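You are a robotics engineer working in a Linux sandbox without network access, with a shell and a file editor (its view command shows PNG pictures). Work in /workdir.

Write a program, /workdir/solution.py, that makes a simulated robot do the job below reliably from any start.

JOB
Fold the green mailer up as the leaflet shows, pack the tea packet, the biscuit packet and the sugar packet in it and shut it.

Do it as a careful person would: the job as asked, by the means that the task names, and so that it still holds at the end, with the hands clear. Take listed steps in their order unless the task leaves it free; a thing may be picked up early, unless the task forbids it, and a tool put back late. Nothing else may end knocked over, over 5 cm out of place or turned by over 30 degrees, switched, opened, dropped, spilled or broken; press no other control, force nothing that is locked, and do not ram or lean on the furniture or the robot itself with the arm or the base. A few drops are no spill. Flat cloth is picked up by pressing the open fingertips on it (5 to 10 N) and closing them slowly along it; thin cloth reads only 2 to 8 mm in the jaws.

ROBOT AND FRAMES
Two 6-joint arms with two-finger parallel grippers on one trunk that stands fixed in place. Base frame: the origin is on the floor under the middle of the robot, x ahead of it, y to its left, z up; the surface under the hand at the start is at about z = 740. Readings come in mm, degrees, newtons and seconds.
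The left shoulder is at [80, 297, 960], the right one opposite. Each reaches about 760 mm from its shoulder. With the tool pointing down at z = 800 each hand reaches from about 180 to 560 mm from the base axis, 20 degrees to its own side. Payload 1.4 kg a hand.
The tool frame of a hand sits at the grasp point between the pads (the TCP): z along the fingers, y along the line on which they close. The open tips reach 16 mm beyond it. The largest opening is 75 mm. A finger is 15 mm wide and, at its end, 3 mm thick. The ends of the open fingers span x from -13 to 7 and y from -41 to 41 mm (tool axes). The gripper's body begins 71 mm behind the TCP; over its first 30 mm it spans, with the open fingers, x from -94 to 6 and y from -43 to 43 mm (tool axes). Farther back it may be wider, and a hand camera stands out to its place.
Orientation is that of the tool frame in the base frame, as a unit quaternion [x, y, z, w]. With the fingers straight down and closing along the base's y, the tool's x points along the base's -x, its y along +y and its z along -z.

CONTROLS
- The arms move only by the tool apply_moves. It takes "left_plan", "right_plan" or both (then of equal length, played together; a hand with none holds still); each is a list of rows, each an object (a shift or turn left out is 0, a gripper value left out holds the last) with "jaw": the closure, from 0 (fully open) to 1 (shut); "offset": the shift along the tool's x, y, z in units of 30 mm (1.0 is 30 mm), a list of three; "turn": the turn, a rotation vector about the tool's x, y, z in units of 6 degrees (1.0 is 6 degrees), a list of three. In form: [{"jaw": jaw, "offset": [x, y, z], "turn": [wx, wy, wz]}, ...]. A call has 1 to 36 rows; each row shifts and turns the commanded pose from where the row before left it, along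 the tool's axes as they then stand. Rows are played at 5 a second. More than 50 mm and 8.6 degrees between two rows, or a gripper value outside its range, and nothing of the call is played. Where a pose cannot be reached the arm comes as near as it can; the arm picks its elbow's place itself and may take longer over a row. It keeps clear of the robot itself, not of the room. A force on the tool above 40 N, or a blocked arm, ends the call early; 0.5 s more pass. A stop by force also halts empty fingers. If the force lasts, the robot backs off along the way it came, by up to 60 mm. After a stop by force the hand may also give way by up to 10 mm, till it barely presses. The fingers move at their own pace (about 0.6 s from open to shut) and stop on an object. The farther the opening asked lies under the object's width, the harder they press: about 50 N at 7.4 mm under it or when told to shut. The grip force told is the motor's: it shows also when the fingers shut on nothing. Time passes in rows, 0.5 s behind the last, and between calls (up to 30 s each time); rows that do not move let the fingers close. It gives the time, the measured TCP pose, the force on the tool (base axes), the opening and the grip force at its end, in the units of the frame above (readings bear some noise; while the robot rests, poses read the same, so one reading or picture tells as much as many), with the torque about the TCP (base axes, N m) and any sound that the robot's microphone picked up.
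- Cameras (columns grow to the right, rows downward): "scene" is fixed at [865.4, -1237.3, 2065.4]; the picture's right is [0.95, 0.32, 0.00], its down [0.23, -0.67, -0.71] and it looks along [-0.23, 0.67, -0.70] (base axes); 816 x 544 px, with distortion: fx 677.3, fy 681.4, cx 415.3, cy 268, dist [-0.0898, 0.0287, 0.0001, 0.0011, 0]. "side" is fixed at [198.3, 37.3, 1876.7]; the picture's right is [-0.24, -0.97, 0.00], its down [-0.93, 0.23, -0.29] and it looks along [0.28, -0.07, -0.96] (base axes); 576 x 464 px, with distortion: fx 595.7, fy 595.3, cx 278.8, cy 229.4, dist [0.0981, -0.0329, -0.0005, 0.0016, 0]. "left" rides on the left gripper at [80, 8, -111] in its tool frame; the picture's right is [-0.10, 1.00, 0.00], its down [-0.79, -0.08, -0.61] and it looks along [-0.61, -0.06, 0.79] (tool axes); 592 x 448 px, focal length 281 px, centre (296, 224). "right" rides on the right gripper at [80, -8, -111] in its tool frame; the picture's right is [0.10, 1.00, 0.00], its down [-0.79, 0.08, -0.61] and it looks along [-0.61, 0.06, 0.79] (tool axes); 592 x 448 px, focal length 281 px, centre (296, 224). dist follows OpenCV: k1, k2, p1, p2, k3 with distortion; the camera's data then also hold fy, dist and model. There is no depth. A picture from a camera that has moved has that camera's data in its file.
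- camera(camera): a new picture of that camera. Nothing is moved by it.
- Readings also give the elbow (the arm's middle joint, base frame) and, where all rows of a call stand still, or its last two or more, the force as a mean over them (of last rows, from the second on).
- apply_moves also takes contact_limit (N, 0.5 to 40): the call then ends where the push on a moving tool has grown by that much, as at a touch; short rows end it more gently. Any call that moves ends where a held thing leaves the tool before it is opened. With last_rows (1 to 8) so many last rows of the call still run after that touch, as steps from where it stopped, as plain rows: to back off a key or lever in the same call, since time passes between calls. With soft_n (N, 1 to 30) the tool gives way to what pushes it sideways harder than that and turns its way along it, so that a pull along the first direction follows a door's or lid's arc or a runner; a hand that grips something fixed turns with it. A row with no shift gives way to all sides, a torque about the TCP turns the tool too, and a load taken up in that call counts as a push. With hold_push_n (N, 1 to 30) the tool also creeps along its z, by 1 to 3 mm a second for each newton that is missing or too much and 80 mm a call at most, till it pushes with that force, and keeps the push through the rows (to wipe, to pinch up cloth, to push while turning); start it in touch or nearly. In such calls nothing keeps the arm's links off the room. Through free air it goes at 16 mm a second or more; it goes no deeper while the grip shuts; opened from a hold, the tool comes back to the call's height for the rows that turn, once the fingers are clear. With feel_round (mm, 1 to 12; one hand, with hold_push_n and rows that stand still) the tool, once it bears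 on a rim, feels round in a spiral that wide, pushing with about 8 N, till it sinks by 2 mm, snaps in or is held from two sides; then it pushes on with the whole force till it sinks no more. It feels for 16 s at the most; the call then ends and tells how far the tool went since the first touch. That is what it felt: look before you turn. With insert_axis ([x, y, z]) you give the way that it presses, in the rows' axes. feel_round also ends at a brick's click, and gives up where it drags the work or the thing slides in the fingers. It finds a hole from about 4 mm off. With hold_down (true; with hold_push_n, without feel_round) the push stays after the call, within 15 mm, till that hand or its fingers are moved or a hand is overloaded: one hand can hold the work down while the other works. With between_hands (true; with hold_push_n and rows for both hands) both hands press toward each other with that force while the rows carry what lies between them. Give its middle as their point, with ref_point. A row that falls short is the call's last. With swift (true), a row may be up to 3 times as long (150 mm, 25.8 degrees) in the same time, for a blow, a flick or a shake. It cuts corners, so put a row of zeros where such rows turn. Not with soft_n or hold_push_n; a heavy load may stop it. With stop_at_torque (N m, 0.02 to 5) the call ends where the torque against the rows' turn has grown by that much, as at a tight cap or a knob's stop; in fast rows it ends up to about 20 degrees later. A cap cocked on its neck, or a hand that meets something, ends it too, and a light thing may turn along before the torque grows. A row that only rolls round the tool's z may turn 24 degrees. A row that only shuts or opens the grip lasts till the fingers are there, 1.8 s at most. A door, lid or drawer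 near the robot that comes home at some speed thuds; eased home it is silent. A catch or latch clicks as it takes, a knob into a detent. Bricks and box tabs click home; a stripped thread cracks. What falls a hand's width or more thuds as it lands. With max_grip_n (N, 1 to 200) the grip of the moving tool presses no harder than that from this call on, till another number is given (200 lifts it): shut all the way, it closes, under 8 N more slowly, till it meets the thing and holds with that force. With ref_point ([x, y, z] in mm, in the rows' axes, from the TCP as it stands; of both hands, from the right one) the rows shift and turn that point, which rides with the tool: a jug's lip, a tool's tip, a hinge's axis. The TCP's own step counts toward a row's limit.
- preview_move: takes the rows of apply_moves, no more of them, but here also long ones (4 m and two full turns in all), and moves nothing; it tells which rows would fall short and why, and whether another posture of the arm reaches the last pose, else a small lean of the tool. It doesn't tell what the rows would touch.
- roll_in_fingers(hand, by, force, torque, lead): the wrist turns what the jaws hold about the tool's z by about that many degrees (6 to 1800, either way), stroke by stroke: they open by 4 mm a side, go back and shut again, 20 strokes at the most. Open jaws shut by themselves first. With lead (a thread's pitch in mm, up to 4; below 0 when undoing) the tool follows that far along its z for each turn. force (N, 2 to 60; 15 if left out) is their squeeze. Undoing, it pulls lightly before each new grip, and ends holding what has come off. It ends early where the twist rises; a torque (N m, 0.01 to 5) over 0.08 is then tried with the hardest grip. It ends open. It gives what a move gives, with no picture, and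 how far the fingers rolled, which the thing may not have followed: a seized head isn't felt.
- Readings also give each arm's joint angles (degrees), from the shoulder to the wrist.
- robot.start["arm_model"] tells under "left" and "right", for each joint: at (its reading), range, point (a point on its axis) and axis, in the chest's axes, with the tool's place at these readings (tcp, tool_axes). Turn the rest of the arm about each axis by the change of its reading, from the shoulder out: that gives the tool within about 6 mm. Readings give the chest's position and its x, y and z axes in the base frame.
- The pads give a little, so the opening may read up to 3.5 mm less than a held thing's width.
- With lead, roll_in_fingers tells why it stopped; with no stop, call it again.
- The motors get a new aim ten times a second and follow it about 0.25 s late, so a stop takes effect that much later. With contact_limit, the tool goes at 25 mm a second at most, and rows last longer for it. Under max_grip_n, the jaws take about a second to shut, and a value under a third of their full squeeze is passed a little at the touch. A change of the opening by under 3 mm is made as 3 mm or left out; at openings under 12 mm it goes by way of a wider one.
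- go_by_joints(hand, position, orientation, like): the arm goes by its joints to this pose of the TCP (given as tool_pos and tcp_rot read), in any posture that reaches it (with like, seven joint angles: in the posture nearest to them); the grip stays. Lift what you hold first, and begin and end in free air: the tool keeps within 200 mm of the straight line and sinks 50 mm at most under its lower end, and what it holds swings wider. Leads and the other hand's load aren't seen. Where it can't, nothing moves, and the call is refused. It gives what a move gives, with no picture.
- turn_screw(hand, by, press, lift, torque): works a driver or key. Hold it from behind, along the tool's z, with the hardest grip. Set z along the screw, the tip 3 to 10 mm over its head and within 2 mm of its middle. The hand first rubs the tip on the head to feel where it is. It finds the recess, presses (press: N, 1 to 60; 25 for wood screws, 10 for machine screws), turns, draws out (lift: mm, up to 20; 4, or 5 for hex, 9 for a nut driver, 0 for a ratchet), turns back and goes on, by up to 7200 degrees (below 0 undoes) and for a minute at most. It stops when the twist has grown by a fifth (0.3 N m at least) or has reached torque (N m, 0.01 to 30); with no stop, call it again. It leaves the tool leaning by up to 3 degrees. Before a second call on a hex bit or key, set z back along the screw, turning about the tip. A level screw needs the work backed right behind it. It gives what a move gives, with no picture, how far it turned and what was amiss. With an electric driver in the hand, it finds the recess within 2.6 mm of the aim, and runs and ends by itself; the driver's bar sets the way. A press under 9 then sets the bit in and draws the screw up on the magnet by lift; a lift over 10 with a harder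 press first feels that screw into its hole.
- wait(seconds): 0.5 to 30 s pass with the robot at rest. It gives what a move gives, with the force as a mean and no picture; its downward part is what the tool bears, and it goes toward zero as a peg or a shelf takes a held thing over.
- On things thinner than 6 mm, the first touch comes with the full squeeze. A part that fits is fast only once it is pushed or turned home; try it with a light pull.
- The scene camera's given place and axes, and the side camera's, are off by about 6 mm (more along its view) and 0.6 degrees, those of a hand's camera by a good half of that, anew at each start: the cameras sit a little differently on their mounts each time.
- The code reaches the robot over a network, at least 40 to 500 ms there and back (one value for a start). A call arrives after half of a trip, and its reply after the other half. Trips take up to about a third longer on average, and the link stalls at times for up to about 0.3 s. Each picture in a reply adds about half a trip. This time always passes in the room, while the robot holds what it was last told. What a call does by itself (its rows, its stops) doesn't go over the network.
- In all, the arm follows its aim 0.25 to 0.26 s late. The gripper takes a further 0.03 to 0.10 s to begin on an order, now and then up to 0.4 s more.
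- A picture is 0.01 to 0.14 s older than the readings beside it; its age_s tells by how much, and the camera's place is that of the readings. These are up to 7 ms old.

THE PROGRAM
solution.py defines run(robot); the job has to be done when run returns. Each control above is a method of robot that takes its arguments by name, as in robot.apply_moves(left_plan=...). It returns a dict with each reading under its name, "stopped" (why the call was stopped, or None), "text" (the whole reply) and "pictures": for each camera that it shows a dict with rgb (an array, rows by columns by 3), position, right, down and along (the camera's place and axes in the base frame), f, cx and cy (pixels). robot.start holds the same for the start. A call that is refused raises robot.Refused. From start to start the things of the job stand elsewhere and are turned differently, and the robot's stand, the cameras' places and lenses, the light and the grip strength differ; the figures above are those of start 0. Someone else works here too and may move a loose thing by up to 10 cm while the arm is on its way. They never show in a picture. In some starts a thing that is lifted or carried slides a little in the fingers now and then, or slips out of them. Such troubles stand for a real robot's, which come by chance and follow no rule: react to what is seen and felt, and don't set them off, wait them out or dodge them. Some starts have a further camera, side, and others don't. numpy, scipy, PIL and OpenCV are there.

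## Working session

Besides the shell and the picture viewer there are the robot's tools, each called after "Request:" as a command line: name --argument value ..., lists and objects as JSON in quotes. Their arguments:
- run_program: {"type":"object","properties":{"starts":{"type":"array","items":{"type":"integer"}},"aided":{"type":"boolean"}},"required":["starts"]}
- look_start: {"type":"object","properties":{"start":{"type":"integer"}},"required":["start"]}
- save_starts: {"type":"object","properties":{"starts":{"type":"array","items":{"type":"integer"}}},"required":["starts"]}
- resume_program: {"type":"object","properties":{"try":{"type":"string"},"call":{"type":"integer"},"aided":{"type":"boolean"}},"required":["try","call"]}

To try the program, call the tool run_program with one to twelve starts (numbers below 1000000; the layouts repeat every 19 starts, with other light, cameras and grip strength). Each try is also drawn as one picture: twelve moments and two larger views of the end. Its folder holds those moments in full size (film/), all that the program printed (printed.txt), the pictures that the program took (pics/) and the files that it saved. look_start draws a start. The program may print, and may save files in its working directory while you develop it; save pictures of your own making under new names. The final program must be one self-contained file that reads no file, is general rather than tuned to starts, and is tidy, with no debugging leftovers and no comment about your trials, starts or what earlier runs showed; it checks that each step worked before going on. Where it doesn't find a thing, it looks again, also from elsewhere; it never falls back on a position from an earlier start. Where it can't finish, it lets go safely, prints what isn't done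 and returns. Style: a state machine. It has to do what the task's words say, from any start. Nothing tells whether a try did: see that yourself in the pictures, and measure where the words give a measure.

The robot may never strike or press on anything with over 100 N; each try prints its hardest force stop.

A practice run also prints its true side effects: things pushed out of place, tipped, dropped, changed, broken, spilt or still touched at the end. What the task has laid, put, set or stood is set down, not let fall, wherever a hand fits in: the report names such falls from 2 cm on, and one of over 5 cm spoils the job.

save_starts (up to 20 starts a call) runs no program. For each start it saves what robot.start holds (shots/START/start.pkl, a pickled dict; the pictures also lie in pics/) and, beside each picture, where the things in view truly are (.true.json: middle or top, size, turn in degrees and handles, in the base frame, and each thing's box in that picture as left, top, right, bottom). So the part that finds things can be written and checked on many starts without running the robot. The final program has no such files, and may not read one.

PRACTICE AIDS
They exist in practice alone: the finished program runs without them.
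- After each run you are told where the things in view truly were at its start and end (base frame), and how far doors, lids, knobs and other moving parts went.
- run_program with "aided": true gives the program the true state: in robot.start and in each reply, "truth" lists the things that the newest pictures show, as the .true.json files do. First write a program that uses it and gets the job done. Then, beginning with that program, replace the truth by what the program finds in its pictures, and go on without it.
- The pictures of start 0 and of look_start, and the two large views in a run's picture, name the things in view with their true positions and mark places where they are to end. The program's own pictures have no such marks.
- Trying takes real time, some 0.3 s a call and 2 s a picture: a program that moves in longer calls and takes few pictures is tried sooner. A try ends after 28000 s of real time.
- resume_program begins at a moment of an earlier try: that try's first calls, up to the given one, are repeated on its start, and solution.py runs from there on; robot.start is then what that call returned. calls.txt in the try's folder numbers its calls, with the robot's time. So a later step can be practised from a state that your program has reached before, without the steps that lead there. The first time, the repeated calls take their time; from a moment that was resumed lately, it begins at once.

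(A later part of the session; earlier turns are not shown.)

```bash
cd /workdir; sed -n '1,/^class Tracker/p' src/b_vision.py
```

```text
# ---------------------------------------------------------------- pictures

LENS_AXES = np.array([[0.0975, 0.9952, 0], [-0.7870, 0.0771, -0.6122], [-0.6093, 0.0597, 0.7907]]).T
FINGER_SECTIONS = ((16, -4.5, 2), (-11, -28, 9), (-32, -48, 20), (-58, -92, 27))  # z, lowest x, thickness


def mount(hand):
    """The hand camera's nominal place and axes in the tool frame."""
    mirror = np.diag([1.0, -SIDE[hand], 1])
    return np.array([80.3, 8 * SIDE[hand], -111.4]), mirror @ LENS_AXES @ np.diag([-SIDE[hand], 1.0, 1])


def corners(xs, ys, zs):
    return np.array([(x, y, z) for x in xs for y in ys for z in zs], float)


def finger(side, opening):
    """The corners of a finger in the tool frame, four for each section from its tip on."""
    return np.vstack([corners((x, 6.5), (side * opening / 2, side * (opening / 2 + thick)), (z,))
                      for z, x, thick in FINGER_SECTIONS])


def fill(image, points, value):
    hull = cv2.convexHull(np.round(np.clip(points, -5000, 5000) * 16).astype(np.int32))
    cv2.fillConvexPoly(image, hull, value, shift=4)


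class View:
    """A picture with its colour maps and the camera's place."""

    def __init__(self, picture, hand=None, opening=0):
        self.picture, self.hand, self.opening = picture, hand, opening
        self.eye = np.array(picture['position'], float)
        self.axes = Rotation.from_matrix(np.array([picture[k] for k in ('right', 'down', 'along')]).T).as_matrix()
        self.rgb = cv2.GaussianBlur(np.asarray(picture['rgb'], np.float32), (0, 0), 0.7)
        self.excess, self.total = self.rgb[..., 1] - self.rgb[..., 0], self.rgb.sum(2) + 20
        self.free = np.zeros(self.total.shape, np.uint8)
        self.free[2:-2, 2:-2] = 1
        if hand:
            place, axes = mount(hand)
            gripper = Frame(self.eye - self.axes @ axes.T @ place, self.axes @ axes.T)
            self.q = inverse(hand, gripper.origin, gripper.axes)[0]
            self.mask_gripper(gripper)
        green = (self.excess > 0.06 * self.total) & (self.rgb[..., 1] > self.rgb[..., 2])
        self.votes = (np.where(green, 1, np.where(self.total > 170, -1, -0.3)) * self.free)[::2, ::2].astype(np.float32)

    def mask_gripper(self, gripper):
        hidden = np.zeros_like(self.free)
        fill(hidden, self.project(gripper.to_room(corners((-94, 6), (-52, 52), (-58, -85)))), 1)
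        for side in (1, -1):
            fill(hidden, self.project(gripper.to_room(finger(side, self.opening))), 1)
        self.free[cv2.dilate(hidden, cv2.getStructuringElement(cv2.MORPH_ELLIPSE, (29, 29))) > 0] = 0

    def correct(self, errors):
        """Places a hand camera, given the errors of its arm and its mount."""
        self.chain = true_chain(self.hand, self.q, errors)
        place, axes = mount(self.hand)
        self.eye = self.chain.p + self.chain.R @ (place + errors[LENS_SHIFT])
        self.axes = self.chain.R @ turned(errors[LENS_TURN]) @ axes

    def project(self, points):
        local = (points - self.eye) @ self.axes
        xy = local[..., :2] / np.maximum(local[..., 2:], 1)
        if self.picture.get('dist') is not None:
            square = np.minimum((xy ** 2).sum(-1, keepdims=True), 1)
            xy = xy * (1 + self.picture['dist'][0] * square + self.picture['dist'][1] * square ** 2)
        f = self.picture['f']
        return xy * [f, self.picture.get('fy', f)] + [self.picture['cx'], self.picture['cy']]

    def at_height(self, pixel, z):
        """Where a pixel's ray meets a level plane."""
        ray = self.axes @ [*(pixel - [self.picture['cx'], self.picture['cy']]), self.picture['f']]
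        return self.eye + ray * (z - self.eye[2]) / min(ray[2], -1e-3)

    @staticmethod
    def sample(image, pixels):
        pixels = pixels.astype(np.float32).reshape(len(pixels), -1, 2)
        return cv2.remap(image, pixels[..., 0], pixels[..., 1], cv2.INTER_LINEAR) if len(pixels) else pixels[..., 0]


# ---------------------------------------------------------------- the mailer's edges in a picture

EDGE_STEP = 5.0


def edge_tables():
    """Points along all panels' outlines with their outward normals, and each panel's sides as half planes."""
    points, normals, owners = [], [], []
    planes = np.zeros((len(PANELS), 12, 3))
    planes[..., 2] = -1e3
    for index, panel in enumerate(PANELS.values()):
        for k, (a, b) in enumerate(zip(panel.outline, np.roll(panel.outline, -1, 0))):
            normal, count = np.array([b[1] - a[1], a[0] - b[0]]) / norm(b - a), max(1, round(norm(b - a) / EDGE_STEP))
            planes[index, k] = *normal, -normal @ a
            points += [[*(a + (b - a) * (i + 0.5) / count), 0] for i in range(count)]
            normals += [[*normal, 0]] * count
            owners += [index] * count
    beyond = np.array(points) + 0.3 * np.array(normals) + UP
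    within = (planes @ beyond.T < 0).all(1)
    return np.array(points), np.array(normals), np.array(owners), np.where(within.any(0), within.argmax(0), -1), planes


def hangs_on(name, crease):
    return name is not None and (name == crease or hangs_on(PANELS[name].parent, crease))


EDGE_POINT, EDGE_NORMAL, EDGE_OWNER, EDGE_NEIGHBOUR, PANEL_SIDES = edge_tables()
MOVED_BY = np.array([[hangs_on(name, crease) for crease in CREASES] for name in PANELS])
Edges = namedtuple('Edges', 'point pixel across owner clear size')


class Shape:
    """The mailer at a place with given crease angles."""

    def __init__(self, box, angles):
        self.frames = fold(angles, box)
        self.origins = np.array([frame.origin for frame in self.frames.values()])
        self.axes = np.array([frame.axes for frame in self.frames.values()])

    def crossings(self, eye, points, margin):
        """For each panel and point, where the ray to the point (at 1) crosses that panel."""
        start = ((eye - self.origins)[:, None] @ self.axes)
        ray = (points - eye) @ self.axes
        along = (CARD / 2 - start[..., 2]) / (ray[..., 2] + 1e-9)
        hit = start + along[..., None] * ray
        hit[..., 2] = 1
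        return np.where((PANEL_SIDES @ hit.transpose(0, 2, 1) < margin).all(1) & (along > 0), along, np.inf)

    def distance(self, points):
        """How far each point is from the nearest card."""
        local = (points - self.origins[:, None]) @ self.axes
        off_plane = np.abs(local[..., 2] - CARD / 2)
        local[..., 2] = 1
        return np.hypot(off_plane, (PANEL_SIDES @ local.transpose(0, 2, 1)).max(1).clip(0)).min(0) - CARD / 2

    def edges(self, view):
        """The visible borders of the faces; clear ones have the room or a brown cut edge beside them."""
        axes, origins = self.axes[EDGE_OWNER], self.origins[EDGE_OWNER]
        upper = ((view.eye - origins) * axes[..., 2]).sum(1) > CARD / 2
        point = origins + (axes @ (EDGE_POINT + np.outer(upper * CARD, UP))[..., None])[..., 0]
        outward = (axes @ EDGE_NORMAL[..., None])[..., 0]
        pixel = view.project(point)
        tangent = view.project(point + np.cross(axes[..., 2], outward)) - pixel
        across = tangent[:, ::-1] * [1, -1] / (norm(tangent)[:, None] + 1e-9)
        spread = ((view.project(point + outward) - pixel) * across).sum(1)
        across *= np.sign(spread)[:, None]
        cut_width = ((view.project(point - axes[..., 2] * np.where(upper, CARD, -CARD)[:, None]) - pixel) * across).sum(1)
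        creased = EDGE_NEIGHBOUR >= 0
        level = creased & ((self.axes[EDGE_NEIGHBOUR, :, 2] * axes[..., 2]).sum(1) > cs(35))
        keep = np.flatnonzero(~level & (np.abs(spread) > 0.08) & (view.sample(view.free, pixel)[:, 0] > 0))
        pixel_out = (outward / np.maximum(np.abs(spread), 0.3)[:, None])[keep]
        ahead = self.crossings(view.eye, point[keep] - 2 * pixel_out, 1.5)
        beside = self.crossings(view.eye, point[keep] + 4.5 * pixel_out, 0.5)
        ahead[EDGE_OWNER[keep], np.arange(len(keep))] = np.inf
        alone = np.isinf(beside).all(0)
        seen = (ahead.min(0) > 1) & (alone | creased[keep] | (beside.min(0) > 1.02) | (cut_width[keep] > 1))
        clear = (alone | (~creased & (cut_width > 1))[keep])[seen]
        keep = keep[seen]
        return Edges(point[keep], pixel[keep], across[keep], EDGE_OWNER[keep], clear, norm(tangent[keep]) * EDGE_STEP)

    def overlap(self, view):
        """Green pixels less other pixels within the silhouette."""
        mask = np.zeros(view.votes.shape, np.uint8)
        for name, frame in self.frames.items():
            outline = PANELS[name].outline
            fill(mask, view.project(frame.to_room(np.c_[outline, np.full(len(outline), CARD / 2)])) / 2, 1)
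        return 4 * cv2.mean(view.votes, mask)[0] * cv2.countNonZero(mask)

    def support(self, view, reach):
        """Pixels of border that the picture confirms, less those that it denies."""
        edges = self.edges(view)
        strength = match(view, edges, reach)[1]
        return (edges.size * np.where(edges.clear, strength - 0.45, 0.6 * (strength - 0.35))).sum()


def match(view, edges, reach):
    """For each edge point, the offset (pixels) to the best border within reach and its strength from 0 to 1."""
    steps = np.arange(-int(reach) - 4, int(reach) + 5.0)
    pixels = edges.pixel[:, None] + steps[:, None] * edges.across[:, None]
    excess, total = view.sample(view.excess, pixels), view.sample(view.total, pixels)

    def at(profile, shift):
        return profile[:, 3 + shift:len(steps) - 3 + shift]

    chroma = excess / np.maximum(total, 1)
    inner = np.maximum(at(chroma, -2), at(chroma, -3))
    outer = np.minimum.reduce([at(chroma, k) for k in (1, 2, 3)])
    fall = (at(excess, -1) - at(excess, 1)) / np.maximum(at(excess, -3), 10) * (outer < 0.6 * inner)
    shade = np.abs(np.log(np.maximum(at(total, 1), 1) / np.maximum(at(total, -1), 1))) * (outer > 0.05)
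    response = np.maximum(fall / 0.45, shade / 0.16 * ~edges.clear[:, None]) * (inner > 0.065)
    before, here, after = response[:, :-2], response[:, 1:-1], response[:, 2:]
    offsets = steps[4:-4] + 0.5 * (before - after) / np.minimum(before - 2 * here + after, -1e-6)
    strength = np.minimum(here, 1) * (here >= before) * (here >= after) * (view.sample(view.free, pixels)[:, 4:-4] > 0)
    strength *= np.exp(-0.5 * (np.clip(offsets, -99, 99) / reach) ** 2)
    best = np.arange(len(strength)), strength.argmax(1)
    return np.clip(offsets[best], -reach - 1, reach + 1), strength[best]


# ---------------------------------------------------------------- estimating the mailer's state and the arms' errors

POSTURE_SPREAD = np.array([0.05, 0.06, 0.06, 0.17, 0.2, 0.17])  # joint errors that differ for each picture
EDGE_NOISE, TIP_NOISE = 1.6, 0.5  # pixels


def twists(pivots, axes):
    """Per degree about each axis, the velocity of the point at the origin and the angular velocity."""
    spin = np.radians(axes)
    return np.hstack([np.cross(pivots, spin), spin])


def shifts(axes):
    return np.hstack([axes, np.zeros_like(axes)])


def first_knowledge(hand):
    """The inverse covariance of an arm's errors. They nearly cancel at the TCP in the middle of the working area."""
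    chain = forward(hand, inverse(hand, *ROOM.aim(hand, (200, 370, 130), (0, 0, 0))[:2])[0])
    at_tcp = np.hstack([np.radians(np.cross(chain.axes, chain.p - chain.pivots)).T, np.eye(3), np.zeros((3, 6))])
    return np.diag(ARM_SPREAD ** -2.0) + at_tcp.T @ at_tcp / 4 ** 2


class Tracker:
```

```bash
cd /workdir; wc -l src/*; cat src/a_base.py src/b_vision.py
```

```text
  255 src/a_base.py
  416 src/b_vision.py
  349 src/c_motion.py
  169 src/d_packets.py
  455 src/e_folding.py
  242 src/f_machine.py
 1886 total
"""Folds the green mailer from its flat blank, packs the three packets in it and shuts it.

Units are mm, degrees and newtons. The mailer's own frame has its origin under the middle of the floor,
X to the right, Y toward the lid and Z up. Motions are written for the right hand and mirrored for the left.
"""
from collections import namedtuple

import cv2
import numpy as np
from scipy.linalg import block_diag
from scipy.optimize import least_squares
from scipy.spatial.transform import Rotation

L, R = HANDS = ('left', 'right')
OTHER = {L: R, R: L}
SIDE = {L: 1, R: -1}
TABLE = 740.0
NONE = np.zeros(3)
UP = np.array([0, 0, 1.0])


# ---------------------------------------------------------------- geometry

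def cs(degrees):
    return np.cos(np.radians(degrees))


def sn(degrees):
    return np.sin(np.radians(degrees))


def norm(v):
    return np.linalg.norm(v, axis=-1)


def wrap(degrees, period=360):
    return (degrees + period / 2) % period - period / 2


def turned(vector):
    """The rotation matrix of a rotation vector in degrees."""
    return cv2.Rodrigues(np.radians(np.asarray(vector, float)))[0]


def turn_between(a, b):
    """The rotation vector, in a's axes and in degrees, that turns a into b."""
    return np.degrees(Rotation.from_matrix(a.T @ b).as_rotvec())


def rx(degrees):
    return turned([degrees, 0, 0])


def ry(degrees):
    return turned([0, degrees, 0])


def rz(degrees):
    return turned([0, 0, degrees])


# ---------------------------------------------------------------- kinematics of an arm

UPPER_ARM, FOREARM, FOREARM_BEND, WRIST = 264.0, 252.3, 13.75, 73.9
WRIST_TO_TCP = np.array([44.0, 0, 166.4])
LOWEST = np.array([-148, -88, 2, -88, 2, -118.0])
HIGHEST = np.array([173, 118, 175, 88, 178, 118.0])
TIP = np.array([0.5, 0, 15.0])
GIVE = np.degrees(1 / np.array([80, 80, 80, 20, 17, 10.0]))  # degrees per N m, in the joints' servos
FLEX = np.array([0.04, 0.04, 0.11, 0.42, 0.2, 0.8])          # degrees per N m, behind the encoders
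STICK = np.array([0.38, 0.35, 0.3, 0.6, 0.65, 0.6])          # degrees by which friction holds a joint back
RUB = np.array([0.115, 0.115, 0.115, 0.4, 0.8, 0.8])         # the same per N m of load
DRAG = np.array([0, 0, 0, 0.6, 0.1, 0.3])                    # share of a row by which a moving joint trails
JOINTS, BASE, LENS_SHIFT, LENS_TURN = slice(0, 6), slice(6, 9), slice(9, 12), slice(12, 15)  # an arm's errors
ARM_SPREAD = np.array([0.7, 1, 0.7, 2.2, 1.5, 2.2, 12, 12, 6, 4, 4, 4, 0.5, 0.5, 0.5])

Chain = namedtuple('Chain', 'p R pivots axes')


def shoulder(hand):
    return np.array([60.0, 300.0 * SIDE[hand], 960.0])


def forward(hand, q):
    """The TCP's pose, and a point on each joint's axis with that axis."""
    side = SIDE[hand]
    base = rz(-side * q[0])
    upper, fore, wrist = (base @ ry(a) for a in np.cumsum(q[1:4]))
    first = shoulder(hand) + base @ [20, 0, 0]
    elbow = first + upper @ [0, 0, UPPER_ARM]
    bend = elbow + fore @ [-FOREARM * sn(FOREARM_BEND), 0, FOREARM * cs(FOREARM_BEND)]
    centre = bend + wrist @ [0, 0, WRIST]
    axes = wrist @ rx(-side * (q[4] - 90)) @ rz(-side * q[5])
    return Chain(centre + axes @ WRIST_TO_TCP, axes, np.array([shoulder(hand), first, elbow, bend, centre, centre]),
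                 np.array([-side * UP, base[:, 1], base[:, 1], base[:, 1], -side * wrist[:, 0], -side * axes[:, 2]]))


def inverse(hand, p, axes):
    """The joint angles for a TCP pose, and the degrees left to the nearest limit (below 0: out of reach)."""
    side = SIDE[hand]
    centre = p - axes @ WRIST_TO_TCP - shoulder(hand)
    bearing = np.degrees(np.arctan2(centre[1], centre[0]))
    local = rz(-bearing) @ axes
    pitch = np.degrees(np.arctan2(local[0, 2], local[2, 2])) % 360
    swing = -np.degrees(np.arcsin(np.clip(local[1, 2], -1, 1)))
    rest = (ry(pitch) @ rx(swing)).T @ local
    out, high = np.hypot(*centre[:2]) - 20 - WRIST * sn(pitch), centre[2] - WRIST * cs(pitch)
    stretch = (out ** 2 + high ** 2 - UPPER_ARM ** 2 - FOREARM ** 2) / (2 * UPPER_ARM * FOREARM)
    elbow = np.degrees(np.arccos(np.clip(stretch, -1, 1)))
    lift = np.degrees(np.arctan2(out, high) - np.arctan2(FOREARM * sn(elbow), UPPER_ARM + FOREARM * cs(elbow)))
    q = np.array([-side * bearing, lift, elbow + FOREARM_BEND, pitch - lift - elbow - FOREARM_BEND,
                  90 - side * swing, -side * np.degrees(np.arctan2(rest[1, 0], rest[0, 0]))])
    return q, min((q - LOWEST).min(), (HIGHEST - q).min(), elbow - 15 - 100 * max(0, stretch - 1))


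def moments(chain, point, force):
    """The torque (N m) about each joint of a force at a point."""
    return (np.cross(point - chain.pivots, force) * chain.axes).sum(-1) / 1000


def arm_weight(chain):
    """The torque (N m) of the links' weight about each joint."""
    pivots = chain.pivots
    centres = np.array([pivots[1:3].mean(0), pivots[2:4].mean(0), pivots[3], pivots[4], chain.p + chain.R @ [-30, 0, -110]])
    borne = np.array([1.2, 0.8, 0.5, 0.4, 1.0])[:, None] * (np.arange(6) <= np.array([1, 2, 2, 3, 5])[:, None])
    return (borne * moments(chain, centres[:, None], -9.8 * UP)).sum(0)


def true_chain(hand, q, errors, force=NONE):
    """The arm as it truly stands at these readings, given its errors and the force that the fingertips exert."""
    chain = forward(hand, q)
    chain = forward(hand, q + errors[JOINTS] + FLEX * (arm_weight(chain) - moments(chain, fingertip(chain), force)))
    return chain._replace(p=chain.p + errors[BASE], pivots=chain.pivots + errors[BASE])


# ---------------------------------------------------------------- aims

Aim = namedtuple('Aim', 'p R w force')  # TCP pose, opening, and the force that the fingertips are to exert


def tool(tilt, azimuth, roll):
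    """Tool axes: fingers down, rolled, leant toward -X by tilt, and that lean swung about Z."""
    return rz(azimuth) @ ry(tilt) @ rz(roll) @ np.diag([1.0, -1, -1])


def axes_of(attitude):
    return tool(*attitude) if np.ndim(attitude) == 1 else attitude


def fingertip(aim):
    return aim.p + aim.R @ TIP


def blend(a, b, share):
    axes = a.R @ turned(turn_between(a.R, b.R) * share)
    tip = fingertip(a) + (fingertip(b) - fingertip(a)) * share
    return Aim(tip - axes @ TIP, axes, a.w + (b.w - a.w) * share, a.force + (b.force - a.force) * share)


def raised(aim, height):
    return aim._replace(p=aim.p + height * UP, force=NONE)


def clearance(attitude, opening=0, finger=0, toward=-UP):
    """How far the fingers' ends stand out in a direction beyond the point that is aimed."""
    across = (0, 2 * finger) if finger and opening > 5 else (-opening / 2 - 2, opening / 2 + 2)
    return max(axes_of(attitude) @ ([x, y, 16] - TIP) @ toward for x in (-4.5, 6.5) for y in across)


class Frame:
    """A place in the room. Its aims are mirrored in X for the left hand."""

    def __init__(self, origin, axes):
        self.origin, self.axes = np.array(origin, float), axes

    @property
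    def yaw(self):
        return np.degrees(np.arctan2(self.axes[1, 0], self.axes[0, 0]))

    def to_room(self, xyz):
        return self.origin + np.asarray(xyz, float) @ self.axes.T

    def from_room(self, point):
        return (point - self.origin) @ self.axes

    def aim(self, hand, xyz, attitude, opening=0, force=NONE, finger=0):
        """Puts the point between the fingertips, or with finger (1 or -1) the tip of one finger, at xyz."""
        flip = -SIDE[hand]
        mirror = self.axes @ np.diag([flip, 1.0, 1])
        axes = mirror @ axes_of(attitude) @ np.diag([1.0, flip, 1])
        point = TIP + [0, flip * finger * opening / 2, 0]
        return Aim(self.origin + mirror @ xyz - axes @ point, axes, opening, mirror @ force)

    def tip_of(self, hand, aim, finger=0):
        flip = -SIDE[hand]
        return self.from_room(aim.p + aim.R @ (TIP + [0, flip * finger * aim.w / 2, 0])) * [flip, 1, 1]


def on_table(x, y, yaw):
    return Frame([x, y, TABLE], rz(yaw))


ROOM = on_table(0, 0, -90)


# ---------------------------------------------------------------- the mailer and the packets

CARD = 3.0
Panel = namedtuple('Panel', 'parent pivot axis outline')


def cut_blank():
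    """The panels as they lie in the flat blank, each with the crease that joins it to its parent."""
    def whole(half):
        return np.array(half + [(-x, y) for x, y in half[::-1]], float)

    panels = {
        'floor': Panel(None, None, None, whole([(93.3, -59), (93.3, 59)])),
        'front': Panel('floor', (0, -59), (-1, 0), whole([(90, -131), (90, -59)])),
        'back': Panel('floor', (0, 59), (1, 0), whole([(90, 59), (90, 132)])),
        'lid': Panel('back', (0, 132), (1, 0), whole([(82, 132), (82, 246.5)])),
        'tuck': Panel('lid', (0, 246.5), (1, 0),
                      whole([(77, 246.5), (77, 294), (75.5, 301.5), (71, 308), (64.5, 312.5), (57, 314)]))}
    sides = (
        ('outer', 'floor', [(93.3, -60), (166.5, -60), (166.5, 60), (93.3, 60)]),
        ('rim', 'outer', [(166.5, -56), (173, -56), (173, 56), (166.5, 56)]),
        ('inner', 'rim', [(173, -56), (245, -53.5), (245, 53.5), (173, 56)]),
        ('front ear', 'front', [(90, -129), (119.5, -128), (144, -114.5), (144, -68), (139, -63), (90, -62.5)]),
        ('back ear', 'back', [(90, 62.5), (139, 63), (144, 68), (144, 114.5), (119.5, 128), (90, 129)]),
        ('wing', 'lid', [(82, 135), (92, 137), (101, 140.5), (112, 146.5), (122, 154), (131, 163.5), (146, 183),
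                         (146, 217.5), (82, 240)]))
    for hand in HANDS:
        flip = -SIDE[hand]
        for name, parent, outline in sides:
            panels[f'{hand} {name}'] = Panel(parent if parent in panels else f'{hand} {parent}',
                                             (flip * outline[0][0], 0), (0, -flip),
                                             np.array(outline, float)[::flip] * [flip, 1])
    return panels


PANELS = cut_blank()
CREASES = list(PANELS)[1:]
PACKETS = {'tea': (92, 54, 17), 'biscuit': (88, 48, 16), 'sugar': (72, 38, 16)}


def fold(angles, box=Frame(NONE, np.eye(3))):
    """For each panel, the frame that takes its points from the flat blank to where these crease angles put them."""
    frames = {'floor': box}
    for name in CREASES:
        panel, angle = PANELS[name], angles.get(name, 0)
        frames[name] = parent = frames[panel.parent]
        if angle:
            turn, pivot = turned(angle * np.array([*panel.axis, 0])), np.array([*panel.pivot, CARD / 2])
            frames[name] = Frame(parent.to_room(pivot - turn @ pivot), parent.axes @ turn)
    return frames


# ---------------------------------------------------------------- pictures

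LENS_AXES = np.array([[0.0975, 0.9952, 0], [-0.7870, 0.0771, -0.6122], [-0.6093, 0.0597, 0.7907]]).T
FINGER_SECTIONS = ((16, -4.5, 2), (-11, -28, 9), (-32, -48, 20), (-58, -92, 27))  # z, lowest x, thickness


def mount(hand):
    """The hand camera's nominal place and axes in the tool frame."""
    mirror = np.diag([1.0, -SIDE[hand], 1])
    return np.array([80.3, 8 * SIDE[hand], -111.4]), mirror @ LENS_AXES @ np.diag([-SIDE[hand], 1.0, 1])


def corners(xs, ys, zs):
    return np.array([(x, y, z) for x in xs for y in ys for z in zs], float)


def finger(side, opening):
    """The corners of a finger in the tool frame, four for each section from its tip on."""
    return np.vstack([corners((x, 6.5), (side * opening / 2, side * (opening / 2 + thick)), (z,))
                      for z, x, thick in FINGER_SECTIONS])


def fill(image, points, value):
    hull = cv2.convexHull(np.round(np.clip(points, -5000, 5000) * 16).astype(np.int32))
    cv2.fillConvexPoly(image, hull, value, shift=4)


class View:
    """A picture with its colour maps and the camera's place."""

    def __init__(self, picture, hand=None, opening=0):
        self.picture, self.hand, self.opening = picture, hand, opening
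        self.eye = np.array(picture['position'], float)
        self.axes = Rotation.from_matrix(np.array([picture[k] for k in ('right', 'down', 'along')]).T).as_matrix()
        self.rgb = cv2.GaussianBlur(np.asarray(picture['rgb'], np.float32), (0, 0), 0.7)
        self.excess, self.total = self.rgb[..., 1] - self.rgb[..., 0], self.rgb.sum(2) + 20
        self.free = np.zeros(self.total.shape, np.uint8)
        self.free[2:-2, 2:-2] = 1
        if hand:
            place, axes = mount(hand)
            gripper = Frame(self.eye - self.axes @ axes.T @ place, self.axes @ axes.T)
            self.q = inverse(hand, gripper.origin, gripper.axes)[0]
            self.mask_gripper(gripper)
        green = (self.excess > 0.06 * self.total) & (self.rgb[..., 1] > self.rgb[..., 2])
        self.votes = (np.where(green, 1, np.where(self.total > 170, -1, -0.3)) * self.free)[::2, ::2].astype(np.float32)

    def mask_gripper(self, gripper):
        hidden = np.zeros_like(self.free)
        fill(hidden, self.project(gripper.to_room(corners((-94, 6), (-52, 52), (-58, -85)))), 1)
        for side in (1, -1):
            fill(hidden, self.project(gripper.to_room(finger(side, self.opening))), 1)
        self.free[cv2.dilate(hidden, cv2.getStructuringElement(cv2.MORPH_ELLIPSE, (29, 29))) > 0] = 0

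    def correct(self, errors):
        """Places a hand camera, given the errors of its arm and its mount."""
        self.chain = true_chain(self.hand, self.q, errors)
        place, axes = mount(self.hand)
        self.eye = self.chain.p + self.chain.R @ (place + errors[LENS_SHIFT])
        self.axes = self.chain.R @ turned(errors[LENS_TURN]) @ axes

    def project(self, points):
        local = (points - self.eye) @ self.axes
        xy = local[..., :2] / np.maximum(local[..., 2:], 1)
        if self.picture.get('dist') is not None:
            square = np.minimum((xy ** 2).sum(-1, keepdims=True), 1)
            xy = xy * (1 + self.picture['dist'][0] * square + self.picture['dist'][1] * square ** 2)
        f = self.picture['f']
        return xy * [f, self.picture.get('fy', f)] + [self.picture['cx'], self.picture['cy']]

    def at_height(self, pixel, z):
        """Where a pixel's ray meets a level plane."""
        ray = self.axes @ [*(pixel - [self.picture['cx'], self.picture['cy']]), self.picture['f']]
        return self.eye + ray * (z - self.eye[2]) / min(ray[2], -1e-3)

    @staticmethod
    def sample(image, pixels):
        pixels = pixels.astype(np.float32).reshape(len(pixels), -1, 2)
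        return cv2.remap(image, pixels[..., 0], pixels[..., 1], cv2.INTER_LINEAR) if len(pixels) else pixels[..., 0]


# ---------------------------------------------------------------- the mailer's edges in a picture

EDGE_STEP = 5.0


def edge_tables():
    """Points along all panels' outlines with their outward normals, and each panel's sides as half planes."""
    points, normals, owners = [], [], []
    planes = np.zeros((len(PANELS), 12, 3))
    planes[..., 2] = -1e3
    for index, panel in enumerate(PANELS.values()):
< truncated lines 357-409 >
...+ 1e-9)
        spread = ((view.project(point + outward) - pixel) * across).sum(1)
        across *= np.sign(spread)[:, None]
        cut_width = ((view.project(point - axes[..., 2] * np.where(upper, CARD, -CARD)[:, None]) - pixel) * across).sum(1)
        creased = EDGE_NEIGHBOUR >= 0
        level = creased & ((self.axes[EDGE_NEIGHBOUR, :, 2] * axes[..., 2]).sum(1) > cs(35))
        keep = np.flatnonzero(~level & (np.abs(spread) > 0.08) & (view.sample(view.free, pixel)[:, 0] > 0))
        pixel_out = (outward / np.maximum(np.abs(spread), 0.3)[:, None])[keep]
        ahead = self.crossings(view.eye, point[keep] - 2 * pixel_out, 1.5)
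        beside = self.crossings(view.eye, point[keep] + 4.5 * pixel_out, 0.5)
        ahead[EDGE_OWNER[keep], np.arange(len(keep))] = np.inf
        alone = np.isinf(beside).all(0)
        seen = (ahead.min(0) > 1) & (alone | creased[keep] | (beside.min(0) > 1.02) | (cut_width[keep] > 1))
        clear = (alone | (~creased & (cut_width > 1))[keep])[seen]
        keep = keep[seen]
        return Edges(point[keep], pixel[keep], across[keep], EDGE_OWNER[keep], clear, norm(tangent[keep]) * EDGE_STEP)

    def overlap(self, view):
        """Green pixels less other pixels within the silhouette."""
        mask = np.zeros(view.votes.shape, np.uint8)
        for name, frame in self.frames.items():
            outline = PANELS[name].outline
            fill(mask, view.project(frame.to_room(np.c_[outline, np.full(len(outline), CARD / 2)])) / 2, 1)
        return 4 * cv2.mean(view.votes, mask)[0] * cv2.countNonZero(mask)

    def support(self, view, reach):
        """Pixels of border that the picture confirms, less those that it denies."""
        edges = self.edges(view)
        strength = match(view, edges, reach)[1]
        return (edges.size * np.where(edges.clear, strength - 0.45, 0.6 * (strength - 0.35))).sum()


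def match(view, edges, reach):
    """For each edge point, the offset (pixels) to the best border within reach and its strength from 0 to 1."""
    steps = np.arange(-int(reach) - 4, int(reach) + 5.0)
    pixels = edges.pixel[:, None] + steps[:, None] * edges.across[:, None]
    excess, total = view.sample(view.excess, pixels), view.sample(view.total, pixels)

    def at(profile, shift):
        return profile[:, 3 + shift:len(steps) - 3 + shift]

    chroma = excess / np.maximum(total, 1)
    inner = np.maximum(at(chroma, -2), at(chroma, -3))
    outer = np.minimum.reduce([at(chroma, k) for k in (1, 2, 3)])
    fall = (at(excess, -1) - at(excess, 1)) / np.maximum(at(excess, -3), 10) * (outer < 0.6 * inner)
    shade = np.abs(np.log(np.maximum(at(total, 1), 1) / np.maximum(at(total, -1), 1))) * (outer > 0.05)
    response = np.maximum(fall / 0.45, shade / 0.16 * ~edges.clear[:, None]) * (inner > 0.065)
    before, here, after = response[:, :-2], response[:, 1:-1], response[:, 2:]
    offsets = steps[4:-4] + 0.5 * (before - after) / np.minimum(before - 2 * here + after, -1e-6)
    strength = np.minimum(here, 1) * (here >= before) * (here >= after) * (view.sample(view.free, pixels)[:, 4:-4] > 0)
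    strength *= np.exp(-0.5 * (np.clip(offsets, -99, 99) / reach) ** 2)
    best = np.arange(len(strength)), strength.argmax(1)
    return np.clip(offsets[best], -reach - 1, reach + 1), strength[best]


# ---------------------------------------------------------------- estimating the mailer's state and the arms' errors

POSTURE_SPREAD = np.array([0.05, 0.06, 0.06, 0.17, 0.2, 0.17])  # joint errors that differ for each picture
EDGE_NOISE, TIP_NOISE = 1.6, 0.5  # pixels


def twists(pivots, axes):
    """Per degree about each axis, the velocity of the point at the origin and the angular velocity."""
    spin = np.radians(axes)
    return np.hstack([np.cross(pivots, spin), spin])


def shifts(axes):
    return np.hstack([axes, np.zeros_like(axes)])


def first_knowledge(hand):
    """The inverse covariance of an arm's errors. They nearly cancel at the TCP in the middle of the working area."""
    chain = forward(hand, inverse(hand, *ROOM.aim(hand, (200, 370, 130), (0, 0, 0))[:2])[0])
    at_tcp = np.hstack([np.radians(np.cross(chain.axes, chain.p - chain.pivots)).T, np.eye(3), np.zeros((3, 6))])
    return np.diag(ARM_SPREAD ** -2.0) + at_tcp.T @ at_tcp / 4 ** 2


class Tracker:
    """What is known of the mailer's place and creases, and of the errors in the arms and their cameras."""

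    def __init__(self):
        self.errors = np.zeros((len(HANDS), len(ARM_SPREAD)))
        self.knowledge = block_diag(*map(first_knowledge, HANDS))
        self.box = None
        self.angles = dict.fromkeys(CREASES, 0.0)
        self.doubt = dict.fromkeys(CREASES, 0.0)
        self.confirmed = 0.0

    def place(self, view):
        if view.hand:
            view.correct(self.errors[HANDS.index(view.hand)])
        return view

    def sight_fingertips(self, views):
        """Learns how a camera sits on its hand from where the dark, open fingertips are in its pictures."""
        view, arm, count = views[0], HANDS.index(views[0].hand), len(ARM_SPREAD)
        light = np.log(np.max([each.total for each in views], 0))

        def pixels(side, errors):
            view.correct(errors)
            return view.project(Frame(view.chain.p, view.chain.R).to_room(finger(side, view.opening + 1)[:8]))

        for side in (1, -1):
            outline, shape = pixels(side, self.errors[arm]), np.zeros((4 * 36, 4 * 44), np.float32)
            x, y = np.round(outline[2]).astype(int) - [22, 10]
            fill(shape, 4 * (outline - [x, y]) + 1.5, 1)
            kernel = cv2.GaussianBlur(shape, (0, 0), 9) - cv2.GaussianBlur(shape, (0, 0), 4)
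            patch = cv2.resize(light[y - 16:y + 52, x - 16:x + 60], None, fx=4, fy=4)
            offset = np.array(cv2.minMaxLoc(cv2.matchTemplate(patch, kernel, cv2.TM_CCOEFF))[3]) / 4 - 16
            rows = np.zeros((2, 2, count))
            rows[:, arm] = np.array([pixels(side, self.errors[arm] + unit)[2] - outline[2] for unit in np.eye(count)]).T
            rows = rows.reshape(2, -1) / TIP_NOISE
            self.knowledge = self.knowledge + rows.T @ rows
            self.errors = self.errors + np.linalg.solve(self.knowledge, rows.T @ offset / TIP_NOISE).reshape(2, -1)

    def search(self, views, starts, step):
        """Slides and turns the mailer from each starting place till its silhouette covers the most green."""
        def climb(box, step):
            def score(frame):
                shape = Shape(frame, self.angles)
                return sum(shape.overlap(view) for view in views)

            best = score(box)
            while step > 2:
                middle = box.to_room([0, 40, 0])
                trials = [Frame(middle + shift + rz(turn) @ (box.origin - middle), rz(turn) @ box.axes)
                          for shift, turn in (((s * step * x, s * step * y, 0), s * step * t / 3)
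                                              for x, y, t in np.eye(3) for s in (1, -1))]
                scores = [score(trial) for trial in trials]
                if max(scores) > best:
                    best, box = max(scores), trials[int(np.argmax(scores))]
                else:
                    step /= 2
            return best, box

        self.box = max((climb(box, step) for box in starts), key=lambda result: result[0])[1]

    def refine(self, views, reaches, spreads, tipping=0.15):
        """Fits the model's edges to the pictures. Gives the arms' errors and what is then known of them."""
        sizes = [len(ARM_SPREAD)] * 2 + [6, len(CREASES)] + [6] * len(views)
        left, right, body, creases, *postures = np.split(np.arange(sum(sizes)), np.cumsum(sizes)[:-1])
        spread = np.concatenate([[30, 30, 0.4, tipping, tipping, 10], [spreads.get(name, 0.3) for name in CREASES],
                                 np.tile(POSTURE_SPREAD, len(views))])
        prior, x = block_diag(self.knowledge, np.diag(spread ** -2.0)), np.zeros(sum(sizes))
        level, angles = on_table(*self.box.origin[:2], self.box.yaw), np.array(list(self.angles.values()))
        for reach in reaches:
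            shape, normal, gradient, found, expected = Shape(self.box, self.angles), prior.copy(), -prior @ x, 0, 0
            for view, posture in zip(views, postures):
                arm = left if view.hand == L else right
                view.correct(self.errors.ravel()[arm] + x[arm] + np.r_[x[posture], np.zeros(9)])
                edges = shape.edges(view)
                offset, strength = match(view, edges, reach)
                rows = np.zeros((len(offset), len(x)))
                rows[:, np.r_[arm, body, creases]] = self.sensitivity(view, shape, edges)
                rows[:, posture] = rows[:, arm[JOINTS]]
                weight = (strength > 0.35) * strength * np.where(edges.clear, 1, 0.35) / EDGE_NOISE ** 2
                weight /= 1 + (offset / (0.4 * reach)) ** 2
                normal += rows.T @ (rows * weight[:, None])
                gradient += rows.T @ (weight * offset)
                found += (edges.clear & (strength > 0.5)).sum()
                expected += edges.clear.sum()
            covariance = np.linalg.inv(normal)
            x += covariance @ gradient
            self.box = Frame(level.origin + x[body[:3]], turned(x[body[3:]]) @ level.axes)
            self.angles = dict(zip(CREASES, angles + x[creases]))
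        self.doubt = dict(zip(CREASES, np.sqrt(np.diag(covariance))[creases]))
        self.confirmed = found / max(expected, 40)
        return self.errors + x[np.array([left, right])], np.linalg.inv(covariance[:body[0], :body[0]])

    @staticmethod
    def sensitivity(view, shape, edges):
        """How far each edge point moves across its edge per unit of each arm error and each mailer variable."""
        slope = np.stack([((view.project(edges.point + 0.1 * axis) - edges.pixel) * edges.across).sum(1) / 0.1
                          for axis in np.eye(3)], 1)
        wrench = np.hstack([slope, np.cross(edges.point, slope)])
        chain, frames = view.chain, [shape.frames[name] for name in CREASES]
        arm = np.vstack([twists(chain.pivots, chain.axes), shifts(np.eye(3)), shifts(chain.R.T),
                         twists(view.eye, chain.R.T)])
        body = np.vstack([shifts(np.eye(3)), twists(shape.origins[0], np.eye(3))])
        hinges = twists([frame.to_room([*PANELS[name].pivot, CARD / 2]) for name, frame in zip(CREASES, frames)],
                        [frame.axes @ [*PANELS[name].axis, 0] for name, frame in zip(CREASES, frames)])
        return np.hstack([-wrench @ arm.T, wrench @ body.T, wrench @ hinges.T * MOVED_BY[edges.owner]])

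    def find_blank(self, views):
        """Looks for the flat blank anywhere on the table. Tells whether its outline was found."""
        points = np.array([view.at_height(2.0 * pixel[::-1], TABLE) for view in views
                           for pixel in np.argwhere(view.votes > 0)[::23]]).reshape(-1, 3)
        points = points[(np.abs(points[:, :2] - [420, 0]) < [330, 450]).all(1)]
        if len(points) < 30:
            return False
        middle = np.median(points, 0)
        self.search(views, [Frame(middle - rz(yaw) @ [0, 70, 0], rz(yaw)) for yaw in range(0, 360, 45)], 40)
        return True

    def follow(self, views, choices):
        """Finds the mailer near where it was. Each of the choices lists angles that some creases may now have."""
        def score(angles):
            shape = Shape(self.box, {**self.angles, **angles})
            return sum(shape.support(view, 3) + 0.15 * shape.overlap(view) for view in views)

        spreads = {name: 5 if abs(angle) > 8 else 2 for name, angle in self.angles.items()}
        loose = {**spreads, **{name: 15 for options in choices for name in options[0]}}
        self.search(views, [self.box], 12)
        self.refine(views, (14, 10, 7, 5, 4), loose)
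        for reaches in ((8, 6, 4, 3), (4, 3, 2, 2)):
            for options in choices:
                self.angles.update(max([{}] + options, key=score))
            self.refine(views, reaches, spreads)

    def calibrate(self, views):
        """Learns the arms' errors from pictures of the flat blank."""
        self.errors, self.knowledge = self.refine(views, (30, 22, 16, 12, 8, 6, 4, 3, 2, 2), {})


# ---------------------------------------------------------------- finding packets

WRAPPERS = {'tea': (47, 10, 0.55), 'biscuit': (4, 13, 0.45), 'sugar': (219, 25, 0.2)}  # hue, its range, saturation
Packet = namedtuple('Packet', 'centre yaw misfit')


def packet_corners(name, centre, yaw):
    half = np.array(PACKETS[name]) / 2
    return corners(*zip(-half, half)) @ rz(yaw).T + centre


def coloured(view, name):
    hue, saturation, value = cv2.split(cv2.cvtColor(view.rgb / 255, cv2.COLOR_RGB2HSV))
    middle, span, least = WRAPPERS[name]
    return ((np.abs(wrap(hue - middle)) < span) & (saturation > least) & (value > 0.1)) * view.free


def outside(hull_points, pixels):
    """Signed distance of pixels from the convex hull of some points."""
    hull = hull_points[cv2.convexHull(hull_points.astype(np.float32), returnPoints=False)[:, 0]]
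    side = np.roll(hull, -1, 0) - hull
    normal = side[:, ::-1] * [1, -1] / (norm(side)[:, None] + 1e-9)
    return (pixels @ normal.T - (hull * normal).sum(1)).max(1)


def find_packet(view, name, floor=TABLE):
    """The packet that lies flat at this height, from the outline of its coloured wrapper, or None."""
    mask = coloured(view, name)
    count, labels = cv2.connectedComponents(cv2.dilate(mask, np.ones((5, 5), np.uint8)))
    sizes = np.bincount(labels[mask > 0], minlength=count)
    z = floor + PACKETS[name][2] / 2
    found = []
    for label in np.argsort(-sizes)[:4]:
        if sizes[label] < 30:
            break
        blob = np.zeros_like(mask)
        fill(blob, np.argwhere((labels == label) & (mask > 0))[:, ::-1], 1)
        border = cv2.findContours(blob, cv2.RETR_EXTERNAL, cv2.CHAIN_APPROX_NONE)[0][0][:, 0].astype(float)
        start = view.at_height(border.mean(0), z)
        if not (100 < start[0] < 850 and abs(start[1]) < 700):
            continue
        border = border[view.sample(cv2.erode(view.free, np.ones((7, 7), np.uint8)), border)[:, 0] > 0]
        if len(border) < 20:
            continue

        def misfit(x):
            return outside(view.project(packet_corners(name, [*x[:2], z], x[2])), border) + 0.5

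        best = min((least_squares(misfit, [*start[:2], yaw], loss='soft_l1', max_nfev=25) for yaw in (0, 45, 90, 135)),
                   key=lambda result: result.cost)
        outline = view.project(packet_corners(name, [*best.x[:2], z], best.x[2]))
        area = cv2.contourArea(cv2.convexHull(outline.astype(np.float32)))
        error = np.abs(best.fun).mean() * norm(start - view.eye) / view.picture['f']
        if blob.sum() > 0.7 * area and error < 2.5:
            found.append(Packet(np.array([*best.x[:2], z]), best.x[2], error))
    return min(found, key=lambda packet: packet.misfit, default=None)
```

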